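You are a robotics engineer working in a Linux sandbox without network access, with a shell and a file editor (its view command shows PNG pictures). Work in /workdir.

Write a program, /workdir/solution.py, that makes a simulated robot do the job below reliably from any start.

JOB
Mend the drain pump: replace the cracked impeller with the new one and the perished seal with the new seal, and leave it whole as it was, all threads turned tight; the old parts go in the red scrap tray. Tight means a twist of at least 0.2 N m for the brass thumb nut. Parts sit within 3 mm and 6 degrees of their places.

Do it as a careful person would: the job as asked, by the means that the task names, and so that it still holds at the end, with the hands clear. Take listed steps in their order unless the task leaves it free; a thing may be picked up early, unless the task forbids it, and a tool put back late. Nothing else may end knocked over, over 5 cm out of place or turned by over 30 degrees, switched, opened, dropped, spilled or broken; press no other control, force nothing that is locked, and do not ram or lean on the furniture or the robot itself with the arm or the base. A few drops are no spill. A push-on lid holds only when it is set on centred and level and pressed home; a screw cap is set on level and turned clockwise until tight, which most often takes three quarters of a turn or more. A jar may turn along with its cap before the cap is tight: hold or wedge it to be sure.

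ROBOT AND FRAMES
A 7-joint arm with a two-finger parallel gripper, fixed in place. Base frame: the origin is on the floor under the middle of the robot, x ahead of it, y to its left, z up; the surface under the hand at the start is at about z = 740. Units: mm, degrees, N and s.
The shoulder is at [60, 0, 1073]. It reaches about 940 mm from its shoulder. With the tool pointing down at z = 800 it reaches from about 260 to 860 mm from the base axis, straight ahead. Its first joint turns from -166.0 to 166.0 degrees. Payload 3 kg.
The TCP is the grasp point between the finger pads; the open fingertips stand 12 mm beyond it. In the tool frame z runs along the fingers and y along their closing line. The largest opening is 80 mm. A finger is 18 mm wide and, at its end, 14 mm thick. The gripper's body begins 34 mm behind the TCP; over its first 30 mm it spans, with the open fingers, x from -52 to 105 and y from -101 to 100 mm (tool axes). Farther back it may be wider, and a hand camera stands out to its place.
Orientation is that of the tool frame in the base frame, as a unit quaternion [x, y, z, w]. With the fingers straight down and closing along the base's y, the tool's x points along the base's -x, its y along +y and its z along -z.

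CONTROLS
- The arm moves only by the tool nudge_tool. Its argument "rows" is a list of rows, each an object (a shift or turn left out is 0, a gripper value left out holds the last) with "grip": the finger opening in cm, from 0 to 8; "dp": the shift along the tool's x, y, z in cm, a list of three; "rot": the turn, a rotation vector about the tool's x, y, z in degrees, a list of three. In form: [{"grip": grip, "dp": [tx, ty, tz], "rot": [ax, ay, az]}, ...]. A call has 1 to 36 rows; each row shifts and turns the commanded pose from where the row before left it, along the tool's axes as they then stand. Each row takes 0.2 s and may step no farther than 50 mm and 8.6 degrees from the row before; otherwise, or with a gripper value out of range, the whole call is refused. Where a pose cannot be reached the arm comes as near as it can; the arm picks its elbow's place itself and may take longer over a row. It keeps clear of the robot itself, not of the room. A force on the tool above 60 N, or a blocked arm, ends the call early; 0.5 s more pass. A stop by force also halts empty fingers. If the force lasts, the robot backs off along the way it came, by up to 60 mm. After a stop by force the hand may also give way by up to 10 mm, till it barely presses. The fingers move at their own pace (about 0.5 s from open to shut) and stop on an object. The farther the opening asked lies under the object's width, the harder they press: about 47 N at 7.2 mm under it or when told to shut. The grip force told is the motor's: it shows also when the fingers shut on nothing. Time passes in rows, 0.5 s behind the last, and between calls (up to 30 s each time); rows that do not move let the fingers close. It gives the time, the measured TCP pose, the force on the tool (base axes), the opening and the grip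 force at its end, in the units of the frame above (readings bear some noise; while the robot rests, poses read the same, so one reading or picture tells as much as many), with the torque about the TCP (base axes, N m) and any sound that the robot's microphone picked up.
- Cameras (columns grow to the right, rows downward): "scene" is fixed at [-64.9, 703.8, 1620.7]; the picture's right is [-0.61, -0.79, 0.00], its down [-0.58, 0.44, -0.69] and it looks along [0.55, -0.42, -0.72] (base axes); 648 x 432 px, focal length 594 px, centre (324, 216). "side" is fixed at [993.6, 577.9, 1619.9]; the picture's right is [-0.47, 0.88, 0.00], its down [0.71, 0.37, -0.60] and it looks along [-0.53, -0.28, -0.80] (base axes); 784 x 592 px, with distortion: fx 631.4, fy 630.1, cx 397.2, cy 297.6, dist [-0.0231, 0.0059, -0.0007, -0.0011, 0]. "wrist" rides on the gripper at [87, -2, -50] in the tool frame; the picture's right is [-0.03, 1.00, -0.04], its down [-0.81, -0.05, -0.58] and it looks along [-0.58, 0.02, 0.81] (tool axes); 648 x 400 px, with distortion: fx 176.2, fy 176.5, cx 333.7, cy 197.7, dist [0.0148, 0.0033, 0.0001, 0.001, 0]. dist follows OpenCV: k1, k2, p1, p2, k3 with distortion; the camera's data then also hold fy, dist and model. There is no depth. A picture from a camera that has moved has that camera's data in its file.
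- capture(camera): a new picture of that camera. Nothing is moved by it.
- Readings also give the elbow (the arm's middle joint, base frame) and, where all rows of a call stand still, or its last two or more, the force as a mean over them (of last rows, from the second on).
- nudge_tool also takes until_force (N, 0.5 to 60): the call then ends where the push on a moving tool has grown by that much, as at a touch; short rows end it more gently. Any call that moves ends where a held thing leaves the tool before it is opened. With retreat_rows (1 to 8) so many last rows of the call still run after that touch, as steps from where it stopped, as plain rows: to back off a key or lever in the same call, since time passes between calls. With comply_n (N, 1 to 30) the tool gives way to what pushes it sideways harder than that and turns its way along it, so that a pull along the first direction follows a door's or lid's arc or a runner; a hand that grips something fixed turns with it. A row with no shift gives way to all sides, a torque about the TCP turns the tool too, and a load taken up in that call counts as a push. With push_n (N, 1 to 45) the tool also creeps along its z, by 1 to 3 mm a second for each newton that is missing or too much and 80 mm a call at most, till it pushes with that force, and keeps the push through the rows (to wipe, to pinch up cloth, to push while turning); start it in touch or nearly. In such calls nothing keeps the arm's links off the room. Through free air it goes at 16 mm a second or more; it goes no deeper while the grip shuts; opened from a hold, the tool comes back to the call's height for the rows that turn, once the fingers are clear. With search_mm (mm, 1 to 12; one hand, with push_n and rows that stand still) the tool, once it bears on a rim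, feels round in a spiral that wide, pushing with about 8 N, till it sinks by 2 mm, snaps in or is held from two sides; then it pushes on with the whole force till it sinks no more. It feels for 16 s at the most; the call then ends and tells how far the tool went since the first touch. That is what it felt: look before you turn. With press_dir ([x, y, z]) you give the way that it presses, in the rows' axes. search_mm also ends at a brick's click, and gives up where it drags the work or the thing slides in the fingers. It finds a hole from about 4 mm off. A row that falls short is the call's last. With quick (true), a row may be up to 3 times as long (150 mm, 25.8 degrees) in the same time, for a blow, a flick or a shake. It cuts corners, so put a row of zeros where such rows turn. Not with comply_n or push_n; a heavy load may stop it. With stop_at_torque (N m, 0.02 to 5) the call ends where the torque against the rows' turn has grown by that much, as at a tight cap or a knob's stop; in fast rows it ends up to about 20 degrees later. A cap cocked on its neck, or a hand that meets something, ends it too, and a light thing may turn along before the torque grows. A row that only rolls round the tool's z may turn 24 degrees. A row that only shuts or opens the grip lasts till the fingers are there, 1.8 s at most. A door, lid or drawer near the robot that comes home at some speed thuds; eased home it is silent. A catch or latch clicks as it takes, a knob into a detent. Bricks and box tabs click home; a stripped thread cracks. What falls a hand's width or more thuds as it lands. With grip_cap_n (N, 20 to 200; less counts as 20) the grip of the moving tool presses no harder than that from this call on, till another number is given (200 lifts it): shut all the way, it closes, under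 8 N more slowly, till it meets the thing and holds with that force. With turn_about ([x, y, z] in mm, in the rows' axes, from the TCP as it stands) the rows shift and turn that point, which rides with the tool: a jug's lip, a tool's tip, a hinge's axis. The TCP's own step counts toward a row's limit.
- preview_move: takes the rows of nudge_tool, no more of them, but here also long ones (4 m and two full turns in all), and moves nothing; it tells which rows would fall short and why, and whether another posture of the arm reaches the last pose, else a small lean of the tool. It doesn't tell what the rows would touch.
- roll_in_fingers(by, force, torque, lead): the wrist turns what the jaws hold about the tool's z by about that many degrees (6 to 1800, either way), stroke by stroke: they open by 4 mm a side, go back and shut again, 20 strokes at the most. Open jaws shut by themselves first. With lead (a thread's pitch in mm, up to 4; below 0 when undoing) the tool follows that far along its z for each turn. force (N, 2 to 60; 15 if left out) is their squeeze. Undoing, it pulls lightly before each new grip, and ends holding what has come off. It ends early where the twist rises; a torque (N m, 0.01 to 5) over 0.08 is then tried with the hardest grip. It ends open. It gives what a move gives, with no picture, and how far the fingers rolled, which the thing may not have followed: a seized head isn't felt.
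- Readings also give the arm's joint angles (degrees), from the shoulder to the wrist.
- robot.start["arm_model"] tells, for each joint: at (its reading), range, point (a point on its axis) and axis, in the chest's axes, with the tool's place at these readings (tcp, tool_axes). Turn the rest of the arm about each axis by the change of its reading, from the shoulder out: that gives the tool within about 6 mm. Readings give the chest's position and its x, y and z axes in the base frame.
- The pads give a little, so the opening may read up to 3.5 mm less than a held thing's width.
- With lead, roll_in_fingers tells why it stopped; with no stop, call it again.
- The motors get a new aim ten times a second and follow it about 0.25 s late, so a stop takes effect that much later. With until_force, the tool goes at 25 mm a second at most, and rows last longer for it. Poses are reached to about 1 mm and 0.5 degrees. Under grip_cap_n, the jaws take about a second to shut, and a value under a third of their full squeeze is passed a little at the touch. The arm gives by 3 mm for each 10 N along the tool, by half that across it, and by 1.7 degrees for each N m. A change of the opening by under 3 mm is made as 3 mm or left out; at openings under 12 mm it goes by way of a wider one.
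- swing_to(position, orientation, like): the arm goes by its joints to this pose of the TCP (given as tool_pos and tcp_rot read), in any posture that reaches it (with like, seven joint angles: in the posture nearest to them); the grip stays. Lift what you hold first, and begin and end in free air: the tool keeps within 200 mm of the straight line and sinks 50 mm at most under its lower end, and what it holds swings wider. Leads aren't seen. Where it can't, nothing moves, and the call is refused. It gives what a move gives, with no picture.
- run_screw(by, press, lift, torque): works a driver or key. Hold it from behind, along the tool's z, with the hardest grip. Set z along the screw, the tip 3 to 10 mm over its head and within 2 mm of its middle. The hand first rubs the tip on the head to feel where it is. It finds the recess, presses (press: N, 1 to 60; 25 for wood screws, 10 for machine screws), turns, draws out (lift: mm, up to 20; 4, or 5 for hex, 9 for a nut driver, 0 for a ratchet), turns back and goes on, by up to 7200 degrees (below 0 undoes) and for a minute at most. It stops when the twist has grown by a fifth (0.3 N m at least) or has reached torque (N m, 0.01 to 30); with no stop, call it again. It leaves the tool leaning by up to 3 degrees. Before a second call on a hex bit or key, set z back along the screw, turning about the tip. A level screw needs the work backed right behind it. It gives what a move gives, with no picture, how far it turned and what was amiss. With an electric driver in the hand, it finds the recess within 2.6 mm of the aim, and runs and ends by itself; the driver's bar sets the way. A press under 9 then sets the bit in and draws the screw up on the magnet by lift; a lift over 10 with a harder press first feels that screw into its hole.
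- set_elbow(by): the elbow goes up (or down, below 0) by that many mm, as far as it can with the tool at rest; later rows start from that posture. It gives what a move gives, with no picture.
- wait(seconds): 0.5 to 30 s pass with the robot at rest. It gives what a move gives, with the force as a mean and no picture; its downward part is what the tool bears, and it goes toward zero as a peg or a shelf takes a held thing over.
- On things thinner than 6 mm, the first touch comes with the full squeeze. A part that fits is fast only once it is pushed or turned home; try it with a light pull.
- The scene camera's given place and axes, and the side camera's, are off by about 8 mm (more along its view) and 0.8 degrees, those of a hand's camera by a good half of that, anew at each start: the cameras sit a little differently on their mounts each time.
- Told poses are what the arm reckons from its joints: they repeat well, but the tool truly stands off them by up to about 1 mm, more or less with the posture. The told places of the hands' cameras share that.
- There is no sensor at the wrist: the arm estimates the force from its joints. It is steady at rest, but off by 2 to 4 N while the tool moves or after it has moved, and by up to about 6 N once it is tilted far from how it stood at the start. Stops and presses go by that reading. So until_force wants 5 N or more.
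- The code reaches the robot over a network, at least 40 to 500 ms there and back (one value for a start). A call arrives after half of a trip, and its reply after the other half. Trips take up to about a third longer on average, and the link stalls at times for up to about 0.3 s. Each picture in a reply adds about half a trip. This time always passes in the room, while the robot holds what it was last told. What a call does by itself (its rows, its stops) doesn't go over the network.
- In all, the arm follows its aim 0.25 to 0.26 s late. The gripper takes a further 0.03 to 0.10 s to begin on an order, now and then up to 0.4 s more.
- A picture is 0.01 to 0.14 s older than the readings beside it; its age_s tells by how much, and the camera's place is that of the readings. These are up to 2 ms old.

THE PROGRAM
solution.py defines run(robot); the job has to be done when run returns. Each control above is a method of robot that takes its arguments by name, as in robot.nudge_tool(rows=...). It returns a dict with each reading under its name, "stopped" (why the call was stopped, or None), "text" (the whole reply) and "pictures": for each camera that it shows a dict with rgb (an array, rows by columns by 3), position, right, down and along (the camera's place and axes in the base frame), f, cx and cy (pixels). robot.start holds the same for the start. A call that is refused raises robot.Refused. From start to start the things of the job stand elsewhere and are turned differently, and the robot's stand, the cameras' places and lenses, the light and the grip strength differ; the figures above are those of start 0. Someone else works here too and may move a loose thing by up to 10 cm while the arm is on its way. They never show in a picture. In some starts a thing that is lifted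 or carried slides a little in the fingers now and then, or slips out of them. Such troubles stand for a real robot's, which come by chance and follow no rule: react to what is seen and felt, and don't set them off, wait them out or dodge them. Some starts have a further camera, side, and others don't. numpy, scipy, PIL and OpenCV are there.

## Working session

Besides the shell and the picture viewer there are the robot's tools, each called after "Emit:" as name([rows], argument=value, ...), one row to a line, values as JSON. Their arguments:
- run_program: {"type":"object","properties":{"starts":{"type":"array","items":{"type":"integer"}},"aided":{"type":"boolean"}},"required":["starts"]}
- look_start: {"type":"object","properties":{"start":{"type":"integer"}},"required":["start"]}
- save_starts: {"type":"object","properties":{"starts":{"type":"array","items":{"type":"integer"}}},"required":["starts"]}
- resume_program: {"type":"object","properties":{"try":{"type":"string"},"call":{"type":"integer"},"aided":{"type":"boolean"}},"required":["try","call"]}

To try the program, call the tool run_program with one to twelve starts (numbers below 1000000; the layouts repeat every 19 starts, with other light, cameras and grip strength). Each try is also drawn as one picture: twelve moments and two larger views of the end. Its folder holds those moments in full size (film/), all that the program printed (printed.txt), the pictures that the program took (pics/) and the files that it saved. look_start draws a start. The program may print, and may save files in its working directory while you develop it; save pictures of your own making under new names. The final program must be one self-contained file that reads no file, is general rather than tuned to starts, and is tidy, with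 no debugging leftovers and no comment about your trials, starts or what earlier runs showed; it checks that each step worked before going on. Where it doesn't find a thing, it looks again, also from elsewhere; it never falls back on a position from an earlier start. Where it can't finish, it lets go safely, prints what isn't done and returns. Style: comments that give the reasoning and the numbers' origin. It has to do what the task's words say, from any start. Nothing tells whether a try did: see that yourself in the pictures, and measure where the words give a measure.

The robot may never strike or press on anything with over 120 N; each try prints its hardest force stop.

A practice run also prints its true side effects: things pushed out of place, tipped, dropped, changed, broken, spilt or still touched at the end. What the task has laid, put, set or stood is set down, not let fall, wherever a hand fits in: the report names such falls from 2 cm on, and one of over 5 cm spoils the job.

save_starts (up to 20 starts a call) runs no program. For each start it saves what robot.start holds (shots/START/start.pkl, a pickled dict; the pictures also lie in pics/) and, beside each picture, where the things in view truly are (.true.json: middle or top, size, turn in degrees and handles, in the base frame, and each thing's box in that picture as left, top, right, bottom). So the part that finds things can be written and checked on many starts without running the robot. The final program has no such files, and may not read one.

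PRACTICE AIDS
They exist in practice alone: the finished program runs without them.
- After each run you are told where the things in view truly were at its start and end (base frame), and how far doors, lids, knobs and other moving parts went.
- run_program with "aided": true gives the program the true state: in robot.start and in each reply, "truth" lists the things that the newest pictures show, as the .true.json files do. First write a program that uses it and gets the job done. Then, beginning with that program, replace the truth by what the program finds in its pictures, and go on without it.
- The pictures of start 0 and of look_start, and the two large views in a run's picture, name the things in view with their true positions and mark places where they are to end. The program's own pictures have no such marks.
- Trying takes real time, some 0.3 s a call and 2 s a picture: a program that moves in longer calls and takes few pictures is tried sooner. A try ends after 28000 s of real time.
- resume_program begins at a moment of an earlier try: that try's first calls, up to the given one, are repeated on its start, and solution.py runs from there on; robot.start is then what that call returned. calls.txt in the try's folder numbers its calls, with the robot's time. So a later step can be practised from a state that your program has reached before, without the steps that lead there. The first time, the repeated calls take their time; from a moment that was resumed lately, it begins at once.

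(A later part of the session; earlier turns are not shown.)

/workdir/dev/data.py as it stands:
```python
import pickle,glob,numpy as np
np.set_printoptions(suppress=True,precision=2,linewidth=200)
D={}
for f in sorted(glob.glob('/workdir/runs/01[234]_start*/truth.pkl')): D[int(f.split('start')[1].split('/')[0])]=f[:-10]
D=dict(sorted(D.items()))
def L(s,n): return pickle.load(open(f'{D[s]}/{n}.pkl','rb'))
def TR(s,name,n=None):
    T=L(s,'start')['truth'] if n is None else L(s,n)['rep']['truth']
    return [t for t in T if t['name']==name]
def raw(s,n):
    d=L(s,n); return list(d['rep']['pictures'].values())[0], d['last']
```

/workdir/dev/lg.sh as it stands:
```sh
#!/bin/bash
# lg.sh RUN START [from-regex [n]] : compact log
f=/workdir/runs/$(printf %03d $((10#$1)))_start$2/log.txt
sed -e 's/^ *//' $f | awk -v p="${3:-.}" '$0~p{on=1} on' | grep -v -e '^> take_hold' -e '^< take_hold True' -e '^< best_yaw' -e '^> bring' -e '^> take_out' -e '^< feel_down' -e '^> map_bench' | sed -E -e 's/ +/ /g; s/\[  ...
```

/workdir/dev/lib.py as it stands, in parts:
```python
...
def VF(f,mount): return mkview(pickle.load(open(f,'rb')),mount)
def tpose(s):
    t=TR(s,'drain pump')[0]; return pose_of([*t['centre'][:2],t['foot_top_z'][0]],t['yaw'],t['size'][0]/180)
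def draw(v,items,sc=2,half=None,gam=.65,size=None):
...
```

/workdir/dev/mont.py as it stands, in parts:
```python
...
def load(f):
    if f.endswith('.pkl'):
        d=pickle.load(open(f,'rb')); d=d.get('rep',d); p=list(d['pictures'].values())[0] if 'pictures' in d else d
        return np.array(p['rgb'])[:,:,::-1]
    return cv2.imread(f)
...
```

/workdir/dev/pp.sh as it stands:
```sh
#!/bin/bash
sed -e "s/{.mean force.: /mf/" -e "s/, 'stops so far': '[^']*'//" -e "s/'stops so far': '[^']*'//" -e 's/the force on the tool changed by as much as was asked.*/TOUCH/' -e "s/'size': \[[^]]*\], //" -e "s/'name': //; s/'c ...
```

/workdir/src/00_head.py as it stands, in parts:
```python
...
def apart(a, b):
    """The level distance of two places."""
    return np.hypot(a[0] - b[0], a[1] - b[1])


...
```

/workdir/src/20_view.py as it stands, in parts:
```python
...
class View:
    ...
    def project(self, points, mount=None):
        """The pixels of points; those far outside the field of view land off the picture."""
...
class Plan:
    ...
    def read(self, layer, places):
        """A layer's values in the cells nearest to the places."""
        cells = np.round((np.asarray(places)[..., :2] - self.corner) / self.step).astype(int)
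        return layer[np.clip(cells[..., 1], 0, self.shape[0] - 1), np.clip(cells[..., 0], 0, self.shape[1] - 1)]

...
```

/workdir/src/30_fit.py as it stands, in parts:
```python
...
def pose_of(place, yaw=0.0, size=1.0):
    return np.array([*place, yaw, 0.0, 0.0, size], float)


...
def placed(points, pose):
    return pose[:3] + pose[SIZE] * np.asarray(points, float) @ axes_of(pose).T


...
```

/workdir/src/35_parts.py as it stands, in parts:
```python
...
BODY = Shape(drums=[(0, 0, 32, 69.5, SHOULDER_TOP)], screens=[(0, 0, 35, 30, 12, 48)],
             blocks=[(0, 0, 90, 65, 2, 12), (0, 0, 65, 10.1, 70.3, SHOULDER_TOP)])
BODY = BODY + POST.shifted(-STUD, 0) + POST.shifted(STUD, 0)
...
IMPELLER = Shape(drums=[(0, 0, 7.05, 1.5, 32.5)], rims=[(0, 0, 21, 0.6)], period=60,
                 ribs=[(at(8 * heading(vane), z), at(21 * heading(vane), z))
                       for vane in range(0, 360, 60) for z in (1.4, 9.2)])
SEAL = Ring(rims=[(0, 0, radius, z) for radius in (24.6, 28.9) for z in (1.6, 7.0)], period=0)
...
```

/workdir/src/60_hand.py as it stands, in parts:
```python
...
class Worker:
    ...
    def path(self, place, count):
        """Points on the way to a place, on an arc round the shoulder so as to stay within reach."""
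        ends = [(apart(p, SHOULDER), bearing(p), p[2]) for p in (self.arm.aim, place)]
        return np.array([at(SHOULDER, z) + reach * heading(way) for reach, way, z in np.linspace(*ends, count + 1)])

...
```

```bash
cd /workdir && T=1 W=215 dev/lg.sh 21 6 "^#155" 24 | grep -v -e settle -e feel_down | sed 's/T:p-[^ ]*//'; python3 - <<'E'
import sys; sys.path.insert(0,'/workdir/dev')
from lib import *
ims=[]
for s,i in ((6,16),(6,18),(6,19),(1,18),(8,18),(13,18)):
    f=f'/workdir/runs/021_start{s}/v{i:03d}.pkl'; d=pickle.load(open(f,'rb')); v=VF(f,d['mount'])
    t=[x for x in v.truth if x['name']=='drain pump'][0]; P=d['pump'].copy(); P[:2]=t['centre'][:2]
    it=[(BODY,P)]
    for x in v.truth:
        if x['name']=='new impeller' and apart(x['centre'],v.tcp)<20: it.append((IMPELLER,pose_of([*x['centre'][:2],x['foot_top_z'][0]],x['yaw'],P[6])))
    ims.append(draw(v,it,size=330))
cv2.imwrite('/workdir/tmp/a.png',np.vstack([np.hstack(ims[i:i+3]) for i in (0,3)]))
E
```

```text
#155 v018 T:d-pump[544.0,567.0,747.0,849.0]y-96t0 T:n-impeller[546.0,567.0,841.0,873.0]y126t0 
L 1v [544.42 567.15 748.48 84.19] 0.39
L 1v [545.72 565.88 843.89 -113.08 0.49 0.35 0.92] 0.31
#156 t330.2 n1 [544.7,569.5,864.4] [-0.1 0.1 83.8] F [0.9,0.9,2.5] Tz 0.0 w 11.8 g 58.9 
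< line_up 841.77
#157 t331.6 n11 u5 [544.7,569.2,860.6] [-0. 0.2 83.7] F [0.7,0.8,3.5] Tz 0.08 w 11.8 g 59.0 STOP in row 4: touch
#158 t332.7 n10 u5 [544.6,569.2,860.5] [-0. 0.2 83.7] F [0.3,0.6,3.1] Tz 0.07 w 11.8 g 59.3 STOP in row 2: touch
#159 t341.8 n5 {'push_n': 20.0,'search_mm': 3} [544.4,567.2,856.1] [-0.3 -1. 83.8] F [-0.8,0.7,1.8] Tz 0.18 w 11.8 g 59.3 STOP in row 5: sank
#160 t342.9 n8 u5 [544.4,567.2,856.1] [-0.3 -1. 83.8] F [-0.7,0.5,2.4] Tz 0.16 w 11.8 g 59.3 STOP in row 3: touch
#161 t344.8 n6 [545.0,568.0,885.9] [-0.2 -0. 83.8] F [-1.0,0.6,0.7] Tz 0.12 w 11.8 g 59.3 
> line_up 88.00 83.90
#162 t345.8 n2 [544.2,567.5,933.6] [0.4 -0.1 83.8] F [0.6,0.5,0.8] Tz -0.03 w 11.8 g 59.2 
#163 t346.7 n1 [544.4,567.4,933.2] [0.4 -0.1 83.8] F [0.7,0.5,0.9] Tz -0.02 w 11.8 g 58.7 
#164 t347.8 n2 [544.9,566.6,872.2] [-0.2 -0. 83.8] F [0.1,1.2,1.0] Tz 0.04 w 11.8 g 58.5 
#165 v019 T:d-pump[544.0,566.0,747.0,849.0]y-96t0 T:n-impeller[545.0,566.0,841.0,873.0]y125t0 
L 1v [543.91 566.56 748.48 84.32] 0.38
L 1v [544.59 564.55 844.07 -112.95 0.46 0.36 0.92] 0.29
#166 t349.0 n1 [544.7,568.4,863.9] [-0.2 -0. 83.8] F [0.7,0.9,1.3] Tz 0.1 w 11.8 g 58.9 
#167 t350.2 n3 [544.3,568.5,863.6] [-0.2 -0. 83.8] F [0.1,1.0,0.6] Tz -0.06 w 11.8 g 58.8 
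< line_up 841.38
```

View /workdir/tmp/a.png

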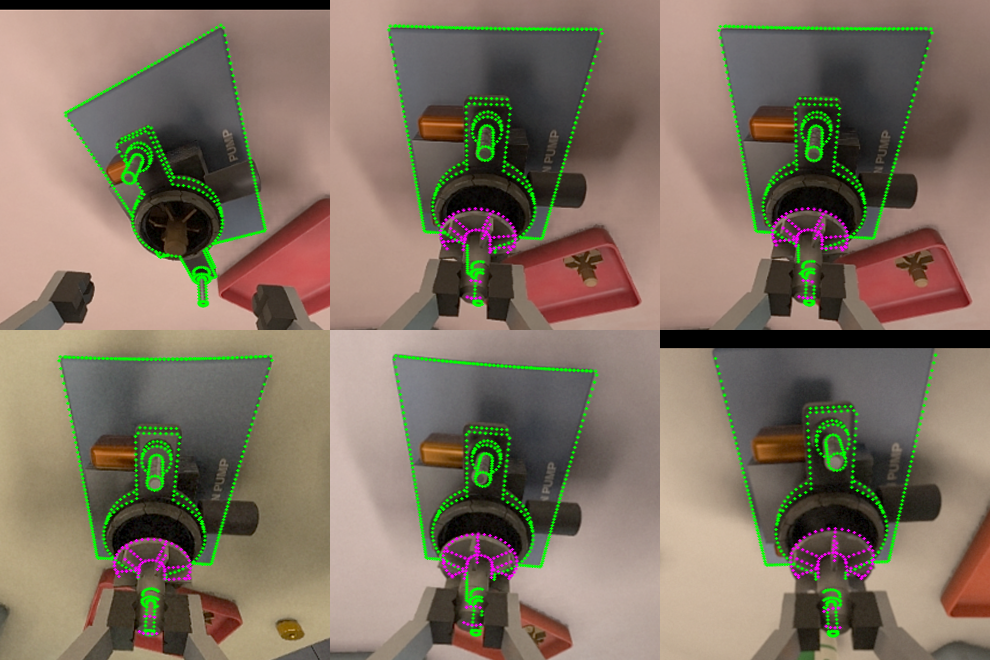

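```bash
cd /workdir && for s in 1 6 8 13; do echo == $s; T=1 W=200 dev/lg.sh 21 $s "pick_up new impeller" 200 | awk '/change_seal|stand_clear/{exit} 1' | grep -e in_hand -e push_n -e "< line_up" -e "u5" -e "n-impeller" | sed -E 's/T:p-[^ ]*//; s/ Tz.*g [0-9.]*//; s/ t[0-9.]+ n[0-9]+//; s/STOP in row//' | awk '!(/u5/ && last~/u5/){print} {last=$0}'; done; python3 - <<'E'
import pickle,glob
for s in (1,6,8,13):
    o=[];last=None
    for f in sorted(glob.glob(f'/workdir/runs/021_start{s}/v*.pkl')):
        d=pickle.load(open(f,'rb')); t=[x for x in d['rep']['truth'] if x['name']=='drain pump']
        if t and t[0]['centre']!=last: last=t[0]['centre']; o.append(f"{f[-7:-4]}:{last[0]:.0f},{last[1]:.0f}")
        elif not t: o.append(f[-7:-4]+'?')
    print(s,*o)
E
```

```text
== 1
#165 v017 T:n-impeller[644.0,141.0,734.0,766.0]y175t0
in_hand ([-0.34 0. 29.89],41.74)
#176 v018 T:d-pump[484.0,474.0,734.0,836.0]y-48t0 T:n-impeller[484.0,474.0,828.0,860.0]y-67t0 
< line_up 827.25
#183 u5 [483.0,475.5,846.5] [0.1 -0.2 131.3] F [1.3,-2.3,0.5]  4: touch
#185 {'push_n': 20.0,'search_mm': 3} [483.2,474.9,829.0] [0.2 -0.1 131.3] F [1.1,-0.1,1.2]  5: sank
#186 u5 [483.2,474.9,829.0] [-0. -0.3 131.3] F [0.2,-0.4,1.7]  3: touch
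#191 v019 T:d-pump[484.0,474.0,734.0,836.0]y-48t0 T:n-impeller[484.0,473.0,826.0,860.0]y-57t1 
< line_up 829.24
#195 u5 [484.0,474.1,846.7] [0.4 -0.2 131.5] F [-1.7,1.6,-0.5]  4: touch
#198 {'push_n': 26.666666666666664,'search_mm': 4} [483.3,474.6,830.4] [-0.3 0.7 131.4] F [0.6,0.4,3.4]  5: sank
#199 u5 [483.3,474.6,830.4] [-0.3 0.7 131.4] F [0.7,0.9,2.8]  3: touch
== 6
#145 v017 T:n-impeller[425.0,384.0,747.0,780.0]y-82t0
in_hand ([-0.19 -0. 29.72],-198.26)
#155 v018 T:d-pump[544.0,567.0,747.0,849.0]y-96t0 T:n-impeller[546.0,567.0,841.0,873.0]y126t0 
< line_up 841.77
#157 u5 [544.7,569.2,860.6] [-0. 0.2 83.7] F [0.7,0.8,3.5]  4: touch
#159 {'push_n': 20.0,'search_mm': 3} [544.4,567.2,856.1] [-0.3 -1. 83.8] F [-0.8,0.7,1.8]  5: sank
#160 u5 [544.4,567.2,856.1] [-0.3 -1. 83.8] F [-0.7,0.5,2.4]  3: touch
#165 v019 T:d-pump[544.0,566.0,747.0,849.0]y-96t0 T:n-impeller[545.0,566.0,841.0,873.0]y125t0 
< line_up 841.38
#168 u5 [544.1,568.1,860.5] [-0.2 -0. 83.8] F [1.1,1.3,-0.1]  5: touch
#170 {'push_n': 26.666666666666664,'search_mm': 4} [543.7,564.8,857.0] [-0.1 -2. 84. ] F [-0.3,0.2,0.6]  5: sank
#171 u5 [543.7,564.8,857.0] [-0.1 -2. 84. ] F [-0.4,0.5,0.2]  3: touch
#176 v020 T:d-pump[543.0,564.0,747.0,849.0]y-96t0 T:n-impeller[544.0,566.0,841.0,875.0]y125t2 
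< line_up 842.97
#181 u5 [543.2,565.3,859.2] [-0.6 0.1 84. ] F [-0.8,1.0,-0.4]  5: touch
#183 {'push_n': 33.33333333333333,'search_mm': 5} [543.9,566.6,854.6] [0.1 1.6 83.8] F [-2.0,0.3,3.0]  5: sank
#184 u5 [543.9,566.6,854.6] [0.1 1.6 83.8] F [-1.5,1.1,1.1]  2: touch
#189 v021 T:d-pump[542.0,564.0,747.0,849.0]y-95t0 T:n-impeller[543.0,564.0,840.0,874.0]y125t2 
< line_up 842.97
#191 u5 [542.2,564.6,859.5] [-0.1 -0.2 84. ] F [-0.2,-0.7,1.6]  5: touch
#193 {'push_n': 40.0,'search_mm': 6} [541.8,565.8,846.5] [-0.3 1.8 83.7] F [-0.7,-2.3,4.7]  5: sank
#194 u5 [541.9,565.8,846.5] [-0.3 1.8 83.7] F [1.3,1.2,3.0]  4: touch
== 8
#146 v017 T:n-impeller[386.0,321.0,731.0,767.0]y-46t0
in_hand ([-0.27 0. 32.97],-176.13)
#155 v018 T:d-pump[539.0,524.0,731.0,843.0]y-84t0 T:n-impeller[539.0,525.0,833.0,869.0]y-139t0 
< line_up 837.51
#157 u5 [540.5,522.9,849.9] [0.2 -0. 95.8] F [-0.6,0.7,0.1]  7: touch
#159 {'push_n': 20.0,'search_mm': 3} [540.6,522.4,838.4] [-0.1 -0.2 95.8] F [0.0,0.7,1.0]  5: sank
#160 u5 [540.6,522.4,838.4] [-0.1 -0.2 95.8] F [0.1,0.7,2.1]  2: touch
== 13
#143 v017 T:n-impeller[588.0,324.0,740.0,775.0]y-67t0
in_hand ([0.43 0. 32.07],-63.92)
#154 v018 T:d-pump[513.0,475.0,740.0,849.0]y-147t0 T:n-impeller[513.0,474.0,840.0,875.0]y-152t0 
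< line_up 842.24
#159 u5 [513.4,475.1,859.5] [0. -0.3 32. ] F [3.0,0.7,1.0]  4: touch
#163 {'push_n': 20.0,'search_mm': 3} [514.0,475.1,842.3] [-0. 0.3 31.9] F [0.5,-0.5,3.1]  5: sank
#164 u5 [514.0,475.1,842.3] [-0. 0.3 31.9] F [1.0,-0.1,2.9]  2: touch
1 001:485,474 014:484,474 023:482,472 030:481,471
6 001:546,568 017:544,567 019:544,566 020:543,564 021:542,564
8 001:540,525 013:539,524
13 001:514,474 017:513,475
```

```bash
cd /workdir && python3 - <<'E'
import sys; sys.path.insert(0,'/workdir/dev')
from lib import *
ims=[]
for s,i in ((6,18),(8,18),(13,18)):
    f=f'/workdir/runs/021_start{s}/v{i:03d}.pkl'; d=pickle.load(open(f,'rb')); v=VF(f,d['mount'])
    t=[x for x in v.truth if x['name']=='drain pump'][0]; P=d['pump'].copy(); P[:2]=t['centre'][:2]
    c=v.project(placed([(0,0,85)],P))[0].astype(int)
    im=v.rgb[c[1]-30:c[1]+30,c[0]-30:c[0]+30,::-1]; ims.append(cv2.resize((255*(im/255.)**.4).astype(np.uint8),None,fx=5,fy=5,interpolation=cv2.INTER_CUBIC))
for s,i in ((6,17),(8,17),(13,17)):
    f=f'/workdir/runs/021_start{s}/v{i:03d}.pkl'; d=pickle.load(open(f,'rb')); v=VF(f,d['mount'])
    t=[x for x in v.truth if x['name']=='new impeller'][0]
    c=v.project(np.array([t['centre']],float))[0].astype(int)
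    im=v.rgb[c[1]-50:c[1]+50,c[0]-50:c[0]+50,::-1]; ims.append(cv2.resize((255*(im/255.)**.7).astype(np.uint8),None,fx=3,fy=3,interpolation=cv2.INTER_CUBIC))
print(t)
cv2.imwrite('/workdir/tmp/a.png',np.vstack([np.hstack(ims[i:i+3]) for i in (0,3)]))
E
grep -i -h "impeller" runs/016_start0/printed.txt runs/00[78]_start0/printed.txt | grep -o "new impeller[^;]\{0,70\}" | tail -3
```

```text
{'name': 'new impeller', 'centre': [588.0, 324.0, 757.0], 'size': [42.0, 40.0, 35.0], 'yaw': -67.0, 'tilt': 0, 'foot_top_z': [740.0, 775.0]}
new impeller', 'centre': [443.0, 399.0, 843.0], 'size': [41.0, 39.0, 34.0], 'yaw':
new impeller', 'centre': [443.0, 399.0, 826.0], 'size': [41.0, 39.0, 34.0], 'yaw':
new impeller', 'centre': [443.0, 399.0, 826.0], 'size': [41.0, 39.0, 34.0], 'yaw':
```

View /workdir/tmp/a.png

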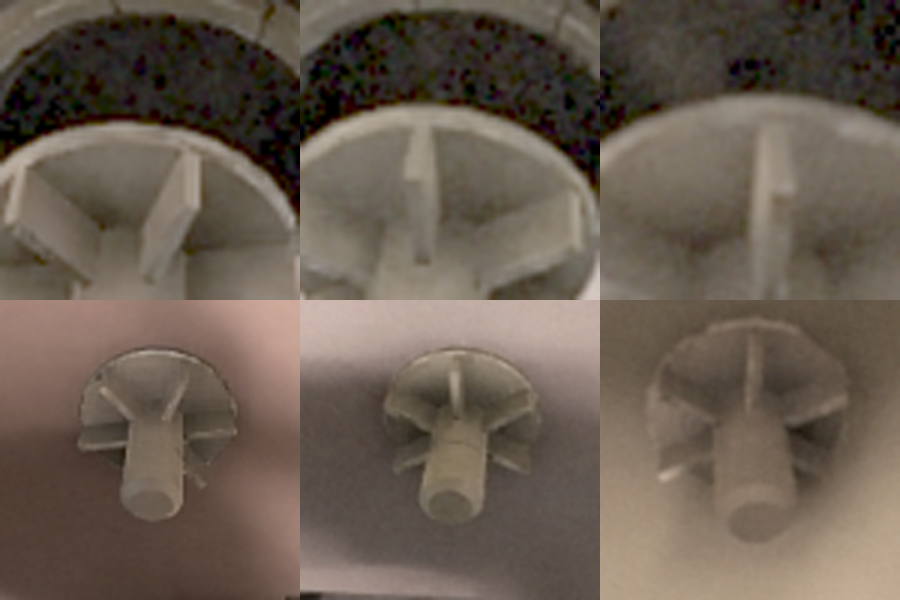

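```bash
cd /workdir && grep -h -o "new impeller', 'centre': .44[^}]\{0,90\}" runs/0*_start0/printed.txt | sed -E "s/'size.*'yaw'//" | sort | uniq -c | head; grep -h -o "drain pump', 'centre'[^}]\{0,80\}" runs/007_start0/printed.txt | head -1; ls runs/007_start0/pics runs/006_start0/pics 2>/dev/null| grep wrist.png | tr '\n' ' '; python3 dev/mont.py tmp/a.png 4 0.4 - $(ls runs/007_start0/pics/*wrist.png | tail -12)
```

```text
      1 new impeller', 'centre': [442.0, 398.0, 826.0], : 16.0, 'tilt': 0, 'foot_top_z': [809
      1 new impeller', 'centre': [443.0, 399.0, 826.0], : 15.0, 'tilt': 0, 'foot_top_z': [809
      2 new impeller', 'centre': [443.0, 399.0, 826.0], : 16.0, 'tilt': 0, 'foot_top_z': [809
      1 new impeller', 'centre': [443.0, 399.0, 843.0], : 16.0, 'tilt': 0, 'foot_top_z': [826
      1 new impeller', 'centre': [443.0, 399.0, 846.0], : 16.0, 'tilt': 0, 'foot_top_z': [829
drain pump', 'centre': [443.0, 399.0, 794.0], 'size': [176.0, 127.0, 108.0], 'yaw': -73.0, 'tilt': 0,
126_wrist.png 140_wrist.png 142_wrist.png 151_wrist.png 153_wrist.png 156_wrist.png 158_wrist.png 160_wrist.png 163_wrist.png 165_wrist.png 167_wrist.png 177_wrist.png 181_wrist.png 185_wrist.png 136_wrist.png 138_wrist.png 141_wrist.png 143_wrist.png 145_wrist.png 149_wrist.png 158_wrist.png 163_wrist.png 166_wrist.png 171_wrist.png 175_wrist.png 181_wrist.png 184_wrist.png 187_wrist.png 190_wrist.png 194_wrist.png 196_wrist.png 198_wrist.png 201_wrist.png 
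```

View /workdir/tmp/a.png

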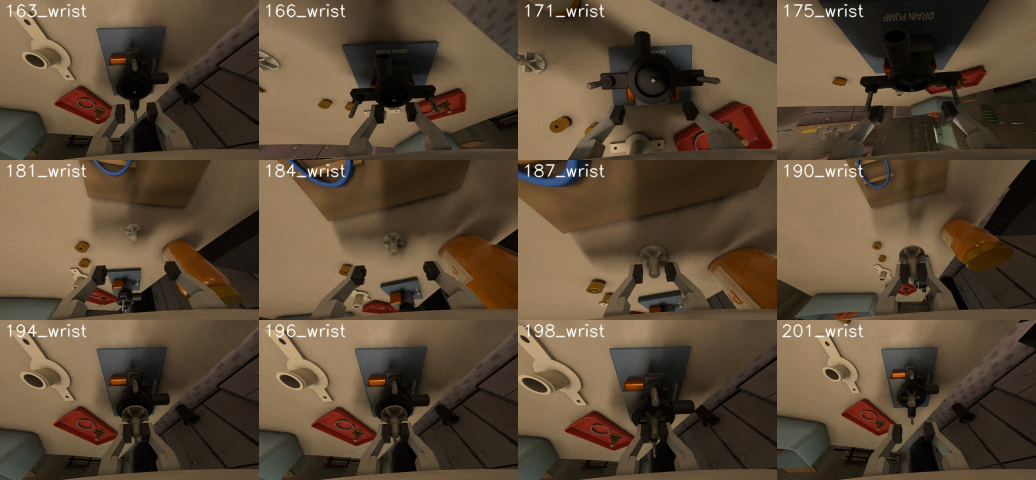

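```bash
cd /workdir && python3 - <<'E'
import cv2,numpy as np
ims=[]
for n,c in ((171,(336,198)),(166,(320,250)),(175,(330,200))):
    im=cv2.imread(f'runs/007_start0/pics/{n}_wrist.png')[c[1]-30:c[1]+30,c[0]-30:c[0]+30]
    ims.append(cv2.resize((255*(im/255.)**.5).astype(np.uint8),None,fx=5,fy=5,interpolation=cv2.INTER_CUBIC))
cv2.imwrite('tmp/a.png',np.hstack(ims))
E
```

```text
(no output)
```

View /workdir/tmp/a.png

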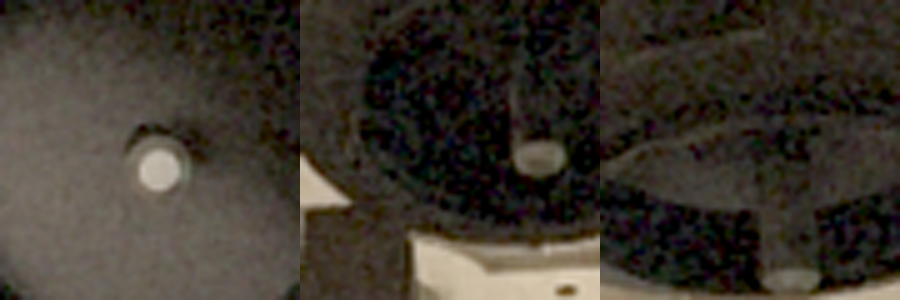

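```bash
cd /workdir && T=1 W=175 dev/lg.sh 21 8 "lift_off perished" 24 | grep -v -e settle | sed -E 's/T:[dn]-[^ ]*//g; s/ Tz [^ ]*//'; for s in 1 13; do echo == $s; dev/lg.sh 21 $s "lift_off perished" 400 | grep -B9 -m1 "passed its" | sed -E 's/ Tz [^ ]*//' | cut -c1-110; done;  python3 - <<'E'
import sys,re; sys.path.insert(0,'/workdir/dev')
from lib import *
ims=[]
for s in (1,8,13):
    log=open(f'/workdir/runs/021_start{s}/log.txt').read(); log=log[log.index('lift_off perished'):]
    for n in re.findall(r' (v\d\d\d)',log)[:2]:
        f=f'/workdir/runs/021_start{s}/{n}.pkl'; d=pickle.load(open(f,'rb')); v=VF(f,d['mount'])
        ims.append(draw(v,[(SEAL,pose_of(placed((0,0,80),d['pump']),0,d['pump'][6]))],size=330,half=v.focal[0]*.5,gam=.5))
cv2.imwrite('/workdir/tmp/a.png',np.vstack([np.hstack(ims[i::2]) for i in (0,1)]))
E
```

```text
> lift_off perished seal 95.54
#167 t390.7 n5 [540.9,523.1,1083.0] [-0. -0.2 95.7] F [0.2,0.9,0.0] w 80.0 g 0.1 
#168 t392.8 n6 [539.8,523.3,868.3] [0.1 -0.1 95.7] F [-1.5,-0.5,0.7] w 80.0 g 0.2 
#169 v020   T:p-seal[539.0,524.0,813.0,820.0]y-84t0
L 1v [540.26 523.18 733.43 95.59] 0.43
#170 t394.9 n2 [540.1,522.9,868.4] [0.1 -0.1 95.6] F [-2.0,-0.4,-0.2] w 68.0 g 0.0 
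#171 t396.0 n1 [540.4,523.4,839.3] [0.1 -0.1 95.6] F [-0.5,-0.3,0.0] w 68.0 g 0.0 
#172 t397.5 n3 [540.6,523.0,837.9] [0.1 -0.1 95.6] F [-1.4,-0.2,0.6] w 68.0 g 0.0 
#173 t399.0 n3 [540.4,523.0,838.7] [0.1 -0.1 95.6] F [-2.2,0.7,-0.4] w 68.0 g 0.0 
> feel_down 827.64
#174 t400.9 n5 u6 [540.4,523.4,827.3] [0.1 -0.1 95.6] F [-0.5,-0.5,0.6] w 68.0 g 0.0 
#175 t402.6 n2 [540.3,523.4,827.4] [0.1 -0.1 95.6] F [-0.6,-0.7,0.5] w 57.6 g 15.8 
in_hand ([0.24 0. 13.04],0.01)
#176 t404.3 n9 [539.6,522.9,844.5] [0.1 -0.1 95.6] F [0.5,0.2,0.7] w 54.6 g 0.0 STOP in row 5: LEFT
#177 v021   T:p-seal[539.0,524.0,813.0,820.0]y-84t0
L 1v [539.65 521.95 826.6 95.59 -1.34 1.87 1.01] 0.20
#178 t406.9 n5 [540.2,523.6,863.6] [0.1 -0.1 95.6] F [0.2,-1.6,-0.1] w 54.6 g 0.0 
#179 v022   T:p-seal[539.0,524.0,813.0,820.0]y-84t0
L 1v [540.38 524.61 854.4 95.59 -1.34 0.99 1.01] 0.02
! lift_off Lost('the perished seal slipped from the fingers')
> seek perished seal
> look_from_above [473.87 584.43 733.43]
#180 t409.5 n6 [539.9,523.3,1083.7] [0.1 -0.1 95.6] F [-1.5,0.3,0.1] w 54.6 g 0.1 
== 1
> find_part perished seal 2v . (738.31)
L 2v [519.18 780.12 738.08 -0.] 0.06
L 2v [249.32 854.86 740.18 -0.] 0.17
L 2v [252.95 840.33 739.33 -0.] 0.21
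L 2v [497. 458.83 740.8 -0.] 0.25
L 2v [276.6 628.3 739.83 -0.] 0.17
< find_part [252.95 840.33 739.33 -0.]
> pick_up perished seal
#261 t450.4 n9 [253.8,839.6,1083.6] [24.4 -8.5 5.1] F [1.4,-0.6,1.6] w 80.0 g 0.1 
#262 t452.8 n8 [257.7,847.4,884.8] [21.5 -8.3 5.1] F [2.0,0.2,4.7] w 80.0 g 0.1 STOP in row 8: the force on th
== 13
> look_from_above [560.15 289.41 743.13]
#202 t384.5 n4 [624.4,326.8,1091.5] [-0.1 27.1 30.1] F [1.6,-0.2,-0.7] w 80.0 g 0.0 
#203 v028
> find_part perished seal 4v . (744.83)
L 4v [738.48 580.5 745.82 -0.] 0.26
L 4v [449.42 638.3 745.33 0.] 0.15
L 4v [500.79 498.17 747.19 -0.] 0.19
< find_part [738.48 580.5 745.82 -0.]
#204 t388.2 n10 [738.4,580.7,1090.3] [-7.1 -35.8 52.6] F [0.0,-0.2,1.3] w 80.0 g 0.0 
#205 t390.5 n8 [738.7,579.6,826.6] [-7.1 -35.4 52.6] F [-1.2,0.7,0.4] w 80.0 g 0.0 STOP in row 8: the force on
```

View /workdir/tmp/a.png

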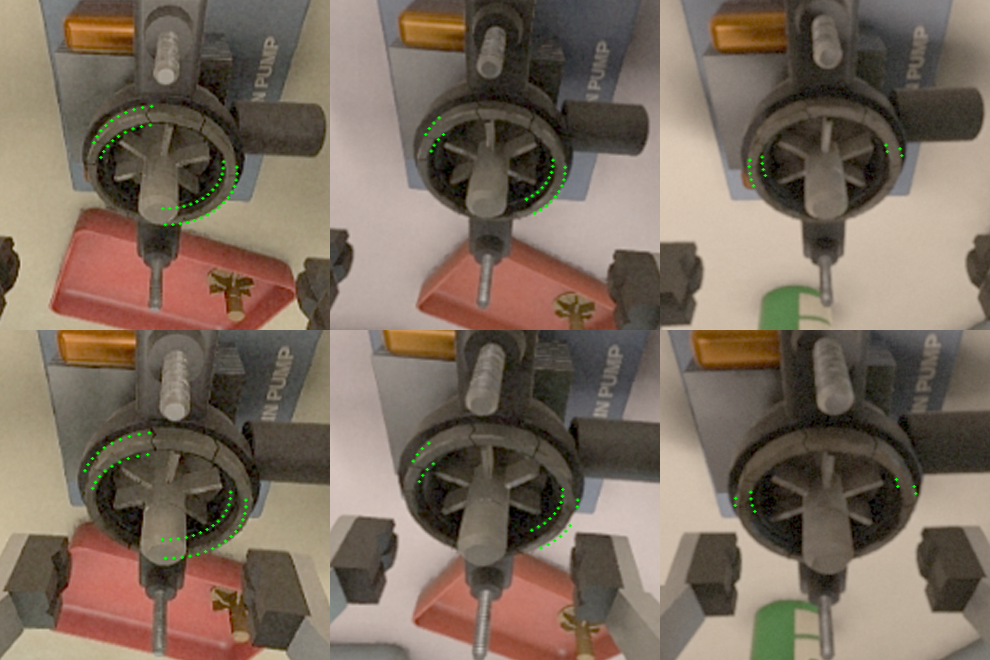

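```bash
cd /workdir && grep -l perished dev/e*.py; grep -A9 "perished" dev/e6.py | head -24 | cut -c1-220; ls runs/006_start0 | head; dev/pp.sh runs/006_start0/printed.txt 2>/dev/null | head -24 | cut -c1-200
```

```text
dev/e5.py
dev/e6.py
        a.jaw(w,3); a.say('seal %d'%w); a.snap(f'w{w}'); a.tell('perished')
    a.do(a.rows(a.cp+2*Z)+[{},{}],'pull')
    a.do(a.rows(a.cp+2*Z)+[{},{}],'pull')
    a.go(a.cp+30*Z,step=5,say=True); a.snap('v5'); a.tell('perished')
    a.go(a.cp+30*Z)
    a.go([565,570,a.cp[2]]); a.go([565,570,770]);a.go([565,570,750],step=3,until_force=6,say=True)
    for w in (45,35,0):
        a.jaw(w,3); a.say('seal %d'%w)
    a.snap('w0')
    a.jaw(64)
    a.go([565,570,890]); a.go(c+40*Z,grip=30)
    a.go([444,399,865]); a.snap('v6')
    a.go(c+[0,0,40],down(18)); a.go(c+[0,0,5],until_force=8); a.snap('v6b'); a.go(c+[0,0,40])
calls.txt
film
film.png
pics
printed.txt
solution.py
v0.pkl
v1.pkl
v2.pkl
v3.pkl
go [444. 399. 840.] | t 227.5 p [444.5, 398.8, 839.8] rpy [-0.2  0.1 17.7] F [0.7, -0.8, 0.4] T [0.09, 0.04, 0.01] w 30.0 g 0.3 q7 50.7 {}
imp | t 228.7 p [444.5, 398.9, 839.9] rpy [-0.2  0.  17.8] F [0.5, -0.4, 0.5] T [0.18, 0.08, 0.01] w 12.5 g 47.0 q7 50.7 mf[0.58, -0.61, 0.45]}
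pull | t 229.8 p [444.5, 398.9, 839.9] rpy [-0.2  0.1 17.7] F [0.8, -0.4, -5.5] T [0.19, 0.07, 0.01] w 12.5 g 46.6 q7 50.7 mf[1.1, 0.01, -5.2]}
pull | t 231.0 p [444.4, 398.9, 841.8] rpy [-0.2  0.1 17.8] F [0.0, -0.6, -5.8] T [0.09, 0.06, 0.05] w 12.5 g 47.3 q7 50.5 mf[0.16, -0.42, -5.88]}
pull | t 232.2 p [444.6, 399.0, 844.1] rpy [-0.2  0.1 17.8] F [0.3, -0.7, -5.5] T [0.08, 0.04, -0.01] w 12.5 g 46.8 q7 50.3 mf[0.4, -0.61, -5.59]}
pull | t 233.3 p [444.3, 398.9, 846.0] rpy [-0.2  0.1 17.8] F [0.0, -0.5, -5.5] T [0.1, 0.06, -0.01] w 12.5 g 46.8 q7 50.1 mf[0.2, -0.65, -5.59]}
pull | t 234.5 p [444.5, 399.1, 848.4] rpy [-0.2  0.1 17.8] F [0.2, -0.1, -5.6] T [-0.18, 0.03, 0.01] w 12.5 g 46.7 q7 50.0 mf[0.29, -0.25, -5.72]}
pull | t 235.7 p [444.4, 398.9, 850.8] rpy [-0.2  0.  17.8] F [0.8, -0.6, -5.3] T [0.13, -0.01, 0.05] w 12.5 g 46.9 q7 49.7 mf[0.66, -0.65, -5.61]}
pull | t 236.8 p [444.3, 399.0, 852.2] rpy [-0.2  0.1 17.8] F [0.9, -0.5, -5.1] T [0.14, -0.01, -0.07] w 12.5 g 46.8 q7 49.6 mf[0.87, -0.52, -5.34]}
pull | t 238.0 p [444.5, 399.2, 855.9] rpy [-0.2  0.  17.7] F [1.3, 0.1, -1.7] T [-0.01, 0.06, -0.03] w 12.5 g 46.8 q7 49.3 mf[0.84, 0.0, -2.15]}
    TRUE {'drain pump', [444.0, 399.0, 794.0], 'yaw': -72.0, 'tilt': 0, [740.0, 848.0]}
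    TRUE {'cracked impeller', [444.0, 399.0, 842.0], 'yaw': -72.0, 'tilt': 0, [825.0, 859.0]}
go [444.1 399.  896. ] | t 240.3 p [444.3, 398.9, 896.4] rpy [-0.2  0.  17.7] F [0.5, 0.2, -0.3] T [-0.13, 0.04, 0.0] w 12.5 g 47.0 q7 45.5 {}
    TRUE {'drain pump', [444.0, 399.0, 794.0], 'yaw': -72.0, 'tilt': 0, [740.0, 848.0]}
    TRUE {'cracked impeller', [444.0, 399.0, 882.0], 'yaw': -72.0, 'tilt': 0, [865.0, 900.0]}
go [520 610 765] | t 245.8 p [520.4, 609.6, 774.9] rpy [-0.2  0.1 17.8] F [0.2, 0.4, 1.0] T [-0.06, -0.02, 0.03] w 12.5 g 46.9 q7 49.5 {, 'stopped in row 9': "TOUCH
go [444 399 822] | t 252.9 p [445.1, 399.2, 840.9] rpy [-0.1  0.  17.7] F [-0.5, 0.0, 0.4] T [-0.11, -0.05, 0.13] w 71.6 g 0.0 q7 50.6 {, 'stopped in row 4': "TOUCH
go [445.1 399.2 842.4] | t 254.5 p [444.7, 398.4, 841.9] rpy [-0.1  0.  17.7] F [0.0, 0.5, -0.4] T [0.15, 0.15, -0.04] w 71.6 g 0.0 q7 50.5 {}
seal 60 | t 255.7 p [444.7, 398.4, 842.0] rpy [-0.1  0.  18.1] F [-0.2, 0.2, -0.1] T [0.03, 0.15, 0.04] w 59.7 g 0.1 q7 50.2 mf[-0.2, 0.16, -0.1]}
    TRUE {'perished seal', [444.0, 399.0, 822.0], 'yaw': -72.0, 'tilt': 0, [818.0, 825.0]}
seal 57 | t 257.0 p [444.7, 398.4, 842.0] rpy [-0.1  0.  18.1] F [-0.1, 0.1, -0.1] T [0.04, 0.18, 0.05] w 56.8 g 0.1 q7 50.2 mf[-0.16, 0.14, -0.13]}
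    TRUE {'perished seal', [444.0, 399.0, 822.0], 'yaw': -72.0, 'tilt': 0, [818.0, 825.0]}
seal 54 | t 258.3 p [444.7, 398.4, 842.0] rpy [-0.1  0.  18.1] F [-0.2, 0.1, -0.2] T [0.02, 0.17, 0.04] w 53.8 g 0.0 q7 50.2 mf[-0.17, 0.14, -0.17]}
    TRUE {'perished seal', [444.0, 399.0, 822.0], 'yaw': -72.0, 'tilt': 0, [818.0, 825.0]}
```

```bash
cd /workdir && grep -B4 -m1 "perished" dev/e6.py | cut -c1-200; dev/pp.sh runs/007_start0/printed.txt 2>/dev/null | awk '/^seal/{on=1} on' | head -17 | sed -E 's/rpy \[[^]]*\]//; s/T \[[^]]*\]//; s/q7.*mf.*//' | cut -c1-150
```

```text
    a.go([444,399,845],step=5,until_force=8)
    a.go([444,399,831],step=2,until_force=5,say=True)
    a.snap('v4')
    for w in (59,56,53,50):
        a.jaw(w,3); a.say('seal %d'%w); a.snap(f'w{w}'); a.tell('perished')
seal 59 | t 241.0 p [444.1, 399.1, 831.6]  F [1.0, 0.4, 0.2]  w 58.7 g 0.1 
    TRUE {'perished seal', [444.0, 399.0, 822.0], 'yaw': -72.0, 'tilt': 0, [818.0, 825.0]}
seal 56 | t 242.3 p [443.4, 399.0, 831.4]  F [-1.8, -0.2, 0.2]  w 55.8 g 0.6 
    TRUE {'perished seal', [444.0, 399.0, 822.0], 'yaw': -71.0, 'tilt': 0, [818.0, 825.0]}
seal 53 | t 243.6 p [443.4, 399.0, 831.4]  F [-4.1, -1.2, 0.7]  w 55.4 g 16.3 
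    TRUE {'perished seal', [444.0, 399.0, 822.0], 'yaw': -71.0, 'tilt': 0, [818.0, 825.0]}
seal 50 | t 245.1 p [443.4, 399.0, 831.4]  F [-4.0, -1.4, 0.8]  w 55.1 g 27.5 
    TRUE {'perished seal', [444.0, 399.0, 822.0], 'yaw': -71.0, 'tilt': 0, [818.0, 825.0]}
pull | t 246.3 p [443.4, 399.0, 831.4]  F [-3.0, 0.0, -4.3]  w 55.1 g 27.1 
pull | t 247.5 p [443.4, 399.0, 831.5]  F [-1.8, 1.4, -9.2]  w 55.1 g 27.4 
go [443.9 399.  865. ] | t 248.8 p [444.7, 399.6, 854.7]  F [0.0, 0.3, 0.4]  w 49.5 g 0.4 q7 -31.1 {, 'stopped in row 4': 'the held thing left the too
    TRUE {'perished seal', [445.0, 399.0, 844.0], 'yaw': -72.0, 'tilt': 2, [840.0, 849.0]}
go [565 570 750] | t 254.8 p [565.2, 570.4, 755.8]  F [1.3, -0.5, 1.7]  w 49.5 g 0.5 q7 -41.6 {, 'stopped in row 7': "TOUCH
seal 45 | t 256.2 p [565.2, 570.3, 755.8]  F [1.5, -0.2, 0.9]  w 43.6 g 0.7 
seal 35 | t 257.5 p [565.2, 570.3, 755.8]  F [1.5, -0.2, 0.8]  w 33.7 g 0.7 
seal 0 | t 258.9 p [565.2, 570.3, 755.8]  F [1.6, -0.2, 0.9]  w 9.9 g 47.0 
go [454. 402. 843.] | t 280.0 p [451.1, 400.6, 854.5]  F [0.6, -2.1, 2.8]  w 79.9 g 0.2 q7 91.7 {, 'stopped in row 2': "TOUCH
```

```bash
cd /workdir && for s in 1 6 8 13; do grep -m1 "until_force" runs/021_start$s/log.txt | cut -c1-110; grep -m1 "^ *PUMP" runs/021_start$s/log.txt; grep -m1 -o "T:d-pump.*T:p-cover[^ ]*" runs/021_start$s/log.txt; python3 -c "
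import sys; sys.path.insert(0,'dev')
from lib import *
print(tpose($s)[6].round(3), pickle.load(open('runs/021_start$s/state_take_stock.pkl','rb'))['pump'][6].round(4))"; done; dev/lg.sh 21 13 "undo_nut" 200 | grep -e "^#" -e regrip| sed -n '26,40p' | cut -c1-120
```

```text
   #21 t39.1 n8 {'until_force': 6.0} [485.9, 473.1, 863.8] [-0.1  0.  48. ] F [-0.1, 1.0, 0.8] Tz 0.06 w 16.0 
 PUMP [485.85 473.35 734.31 131.07   0.     0.     0.93] mount [-5.66 -2.79  3.37 -0.43  0.17 -0.03]
T:d-pump[485.0,474.0,734.0,836.0]y-49t0 T:p-cover[485.0,474.0,815.0,852.0]y-49t0
0.928 0.9251
   #21 t37.2 n9 {'until_force': 6.0} [546.0, 568.0, 877.5] [ 0.1 -0.  49.4] F [-1.0, -0.7, 2.2] Tz 0.05 w 15.5
 PUMP [546.32 568.19 748.48  83.9    0.     0.     0.92] mount [ 4.59  0.84 -6.67  0.34 -0.25  0.12]
T:d-pump[546.0,568.0,747.0,849.0]y-96t0 T:p-cover[546.0,568.0,828.0,865.0]y-96t0
0.922 0.9214
   #21 t44.8 n8 {'until_force': 6.0} [540.8, 523.4, 873.9] [ 0.2 -0.1 47.5] F [-1.2, -0.1, 3.1] Tz 0.11 w 16.0
 PUMP [540.47 523.09 733.43  95.45   0.     0.     1.01] mount [-5.92  0.69 -5.23 -0.04 -0.25 -0.05]
T:d-pump[540.0,525.0,731.0,843.0]y-85t0 T:p-cover[540.0,524.0,820.0,861.0]y-85t0
1.017 1.0115
   #21 t39.2 n8 {'until_force': 6.0} [514.7, 474.0, 878.1] [ 0.  -0.3 46.5] F [0.4, -0.2, 4.5] Tz 0.15 w 16.0 
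 PUMP [514.58 474.31 740.83  31.91   0.     0.     0.99] mount [-0.59 -3.73 -3.3   0.28 -0.11 -0.41]
T:d-pump[514.0,474.0,740.0,849.0]y-148t0 T:p-cover[514.0,474.0,826.0,866.0]y-148t0
0.989 0.9864
#49 t112.1 n2 [468.3,445.3,855.9] [0.3 -0. -47.5] F [-1.8,0.1,2.9] Tz 0.23 w 27.2 g 34.3 
#50 t115.5 n14 [468.1,445.1,857.1] [0.2 0.1 -119.5] F [0.5,-1.4,1.7] Tz 0.2 w 27.2 g 34.3 
> regrip thumb nut 4.80 -47.51
#51 t119.9 n18 [468.2,445.6,856.6] [0.2 -0.2 -47.3] F [1.0,1.0,1.7] Tz 0.25 w 34.2 g 0.0 
#52 t121.1 n2 [468.1,445.5,856.7] [0.2 -0.1 -47.3] F [0.6,0.4,1.6] Tz 0.27 w 27.8 g 33.8 
#53 t124.5 n14 [468.2,445.4,857.5] [0.1 0.2 -119.6] F [-1.0,0.5,1.9] Tz 0.19 w 27.8 g 33.8 
> regrip thumb nut 5.60 -47.51
#54 t128.8 n17 [468.6,445.7,858.0] [0.3 -0. -47.6] F [0.8,0.4,2.4] Tz 0.25 w 34.8 g 0.0 
#55 t130.0 n2 [468.3,445.3,858.0] [0.1 0. -47.6] F [-0.7,-0.6,1.9] Tz 0.23 w 27.6 g 33.4 
#56 t133.3 n14 [468.4,444.9,858.4] [0.3 -0.2 -119.5] F [0.1,0.4,2.3] Tz 0.23 w 27.6 g 33.9 
#57 t134.4 n2 [468.3,444.9,861.5] [0.3 -0.2 -119.6] F [-0.2,0.7,0.4] Tz 0.0 w 27.6 g 33.4 
#58 t135.8 n4 u9 [468.6,444.7,876.3] [0.3 -0.2 -119.6] F [-0.7,-0.2,-0.4] Tz 0.12 w 27.6 g 34.4 
#59 t137.0 n2 [468.3,444.8,926.0] [-0.2 -0.1 -119.6] F [-0.2,0.5,-1.1] Tz 0.14 w 27.6 g 33.9 
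#60 t143.6 n30 [346.6,599.6,925.5] [0.1 0.1 4.6] F [1.8,-1.3,-0.2] Tz 0.14 w 27.6 g 34.3 
#61 t145.0 n4 [346.6,599.3,805.3] [0.2 -0. 4.8] F [0.0,0.6,-0.1] Tz 0.09 w 27.6 g 34.1 
```

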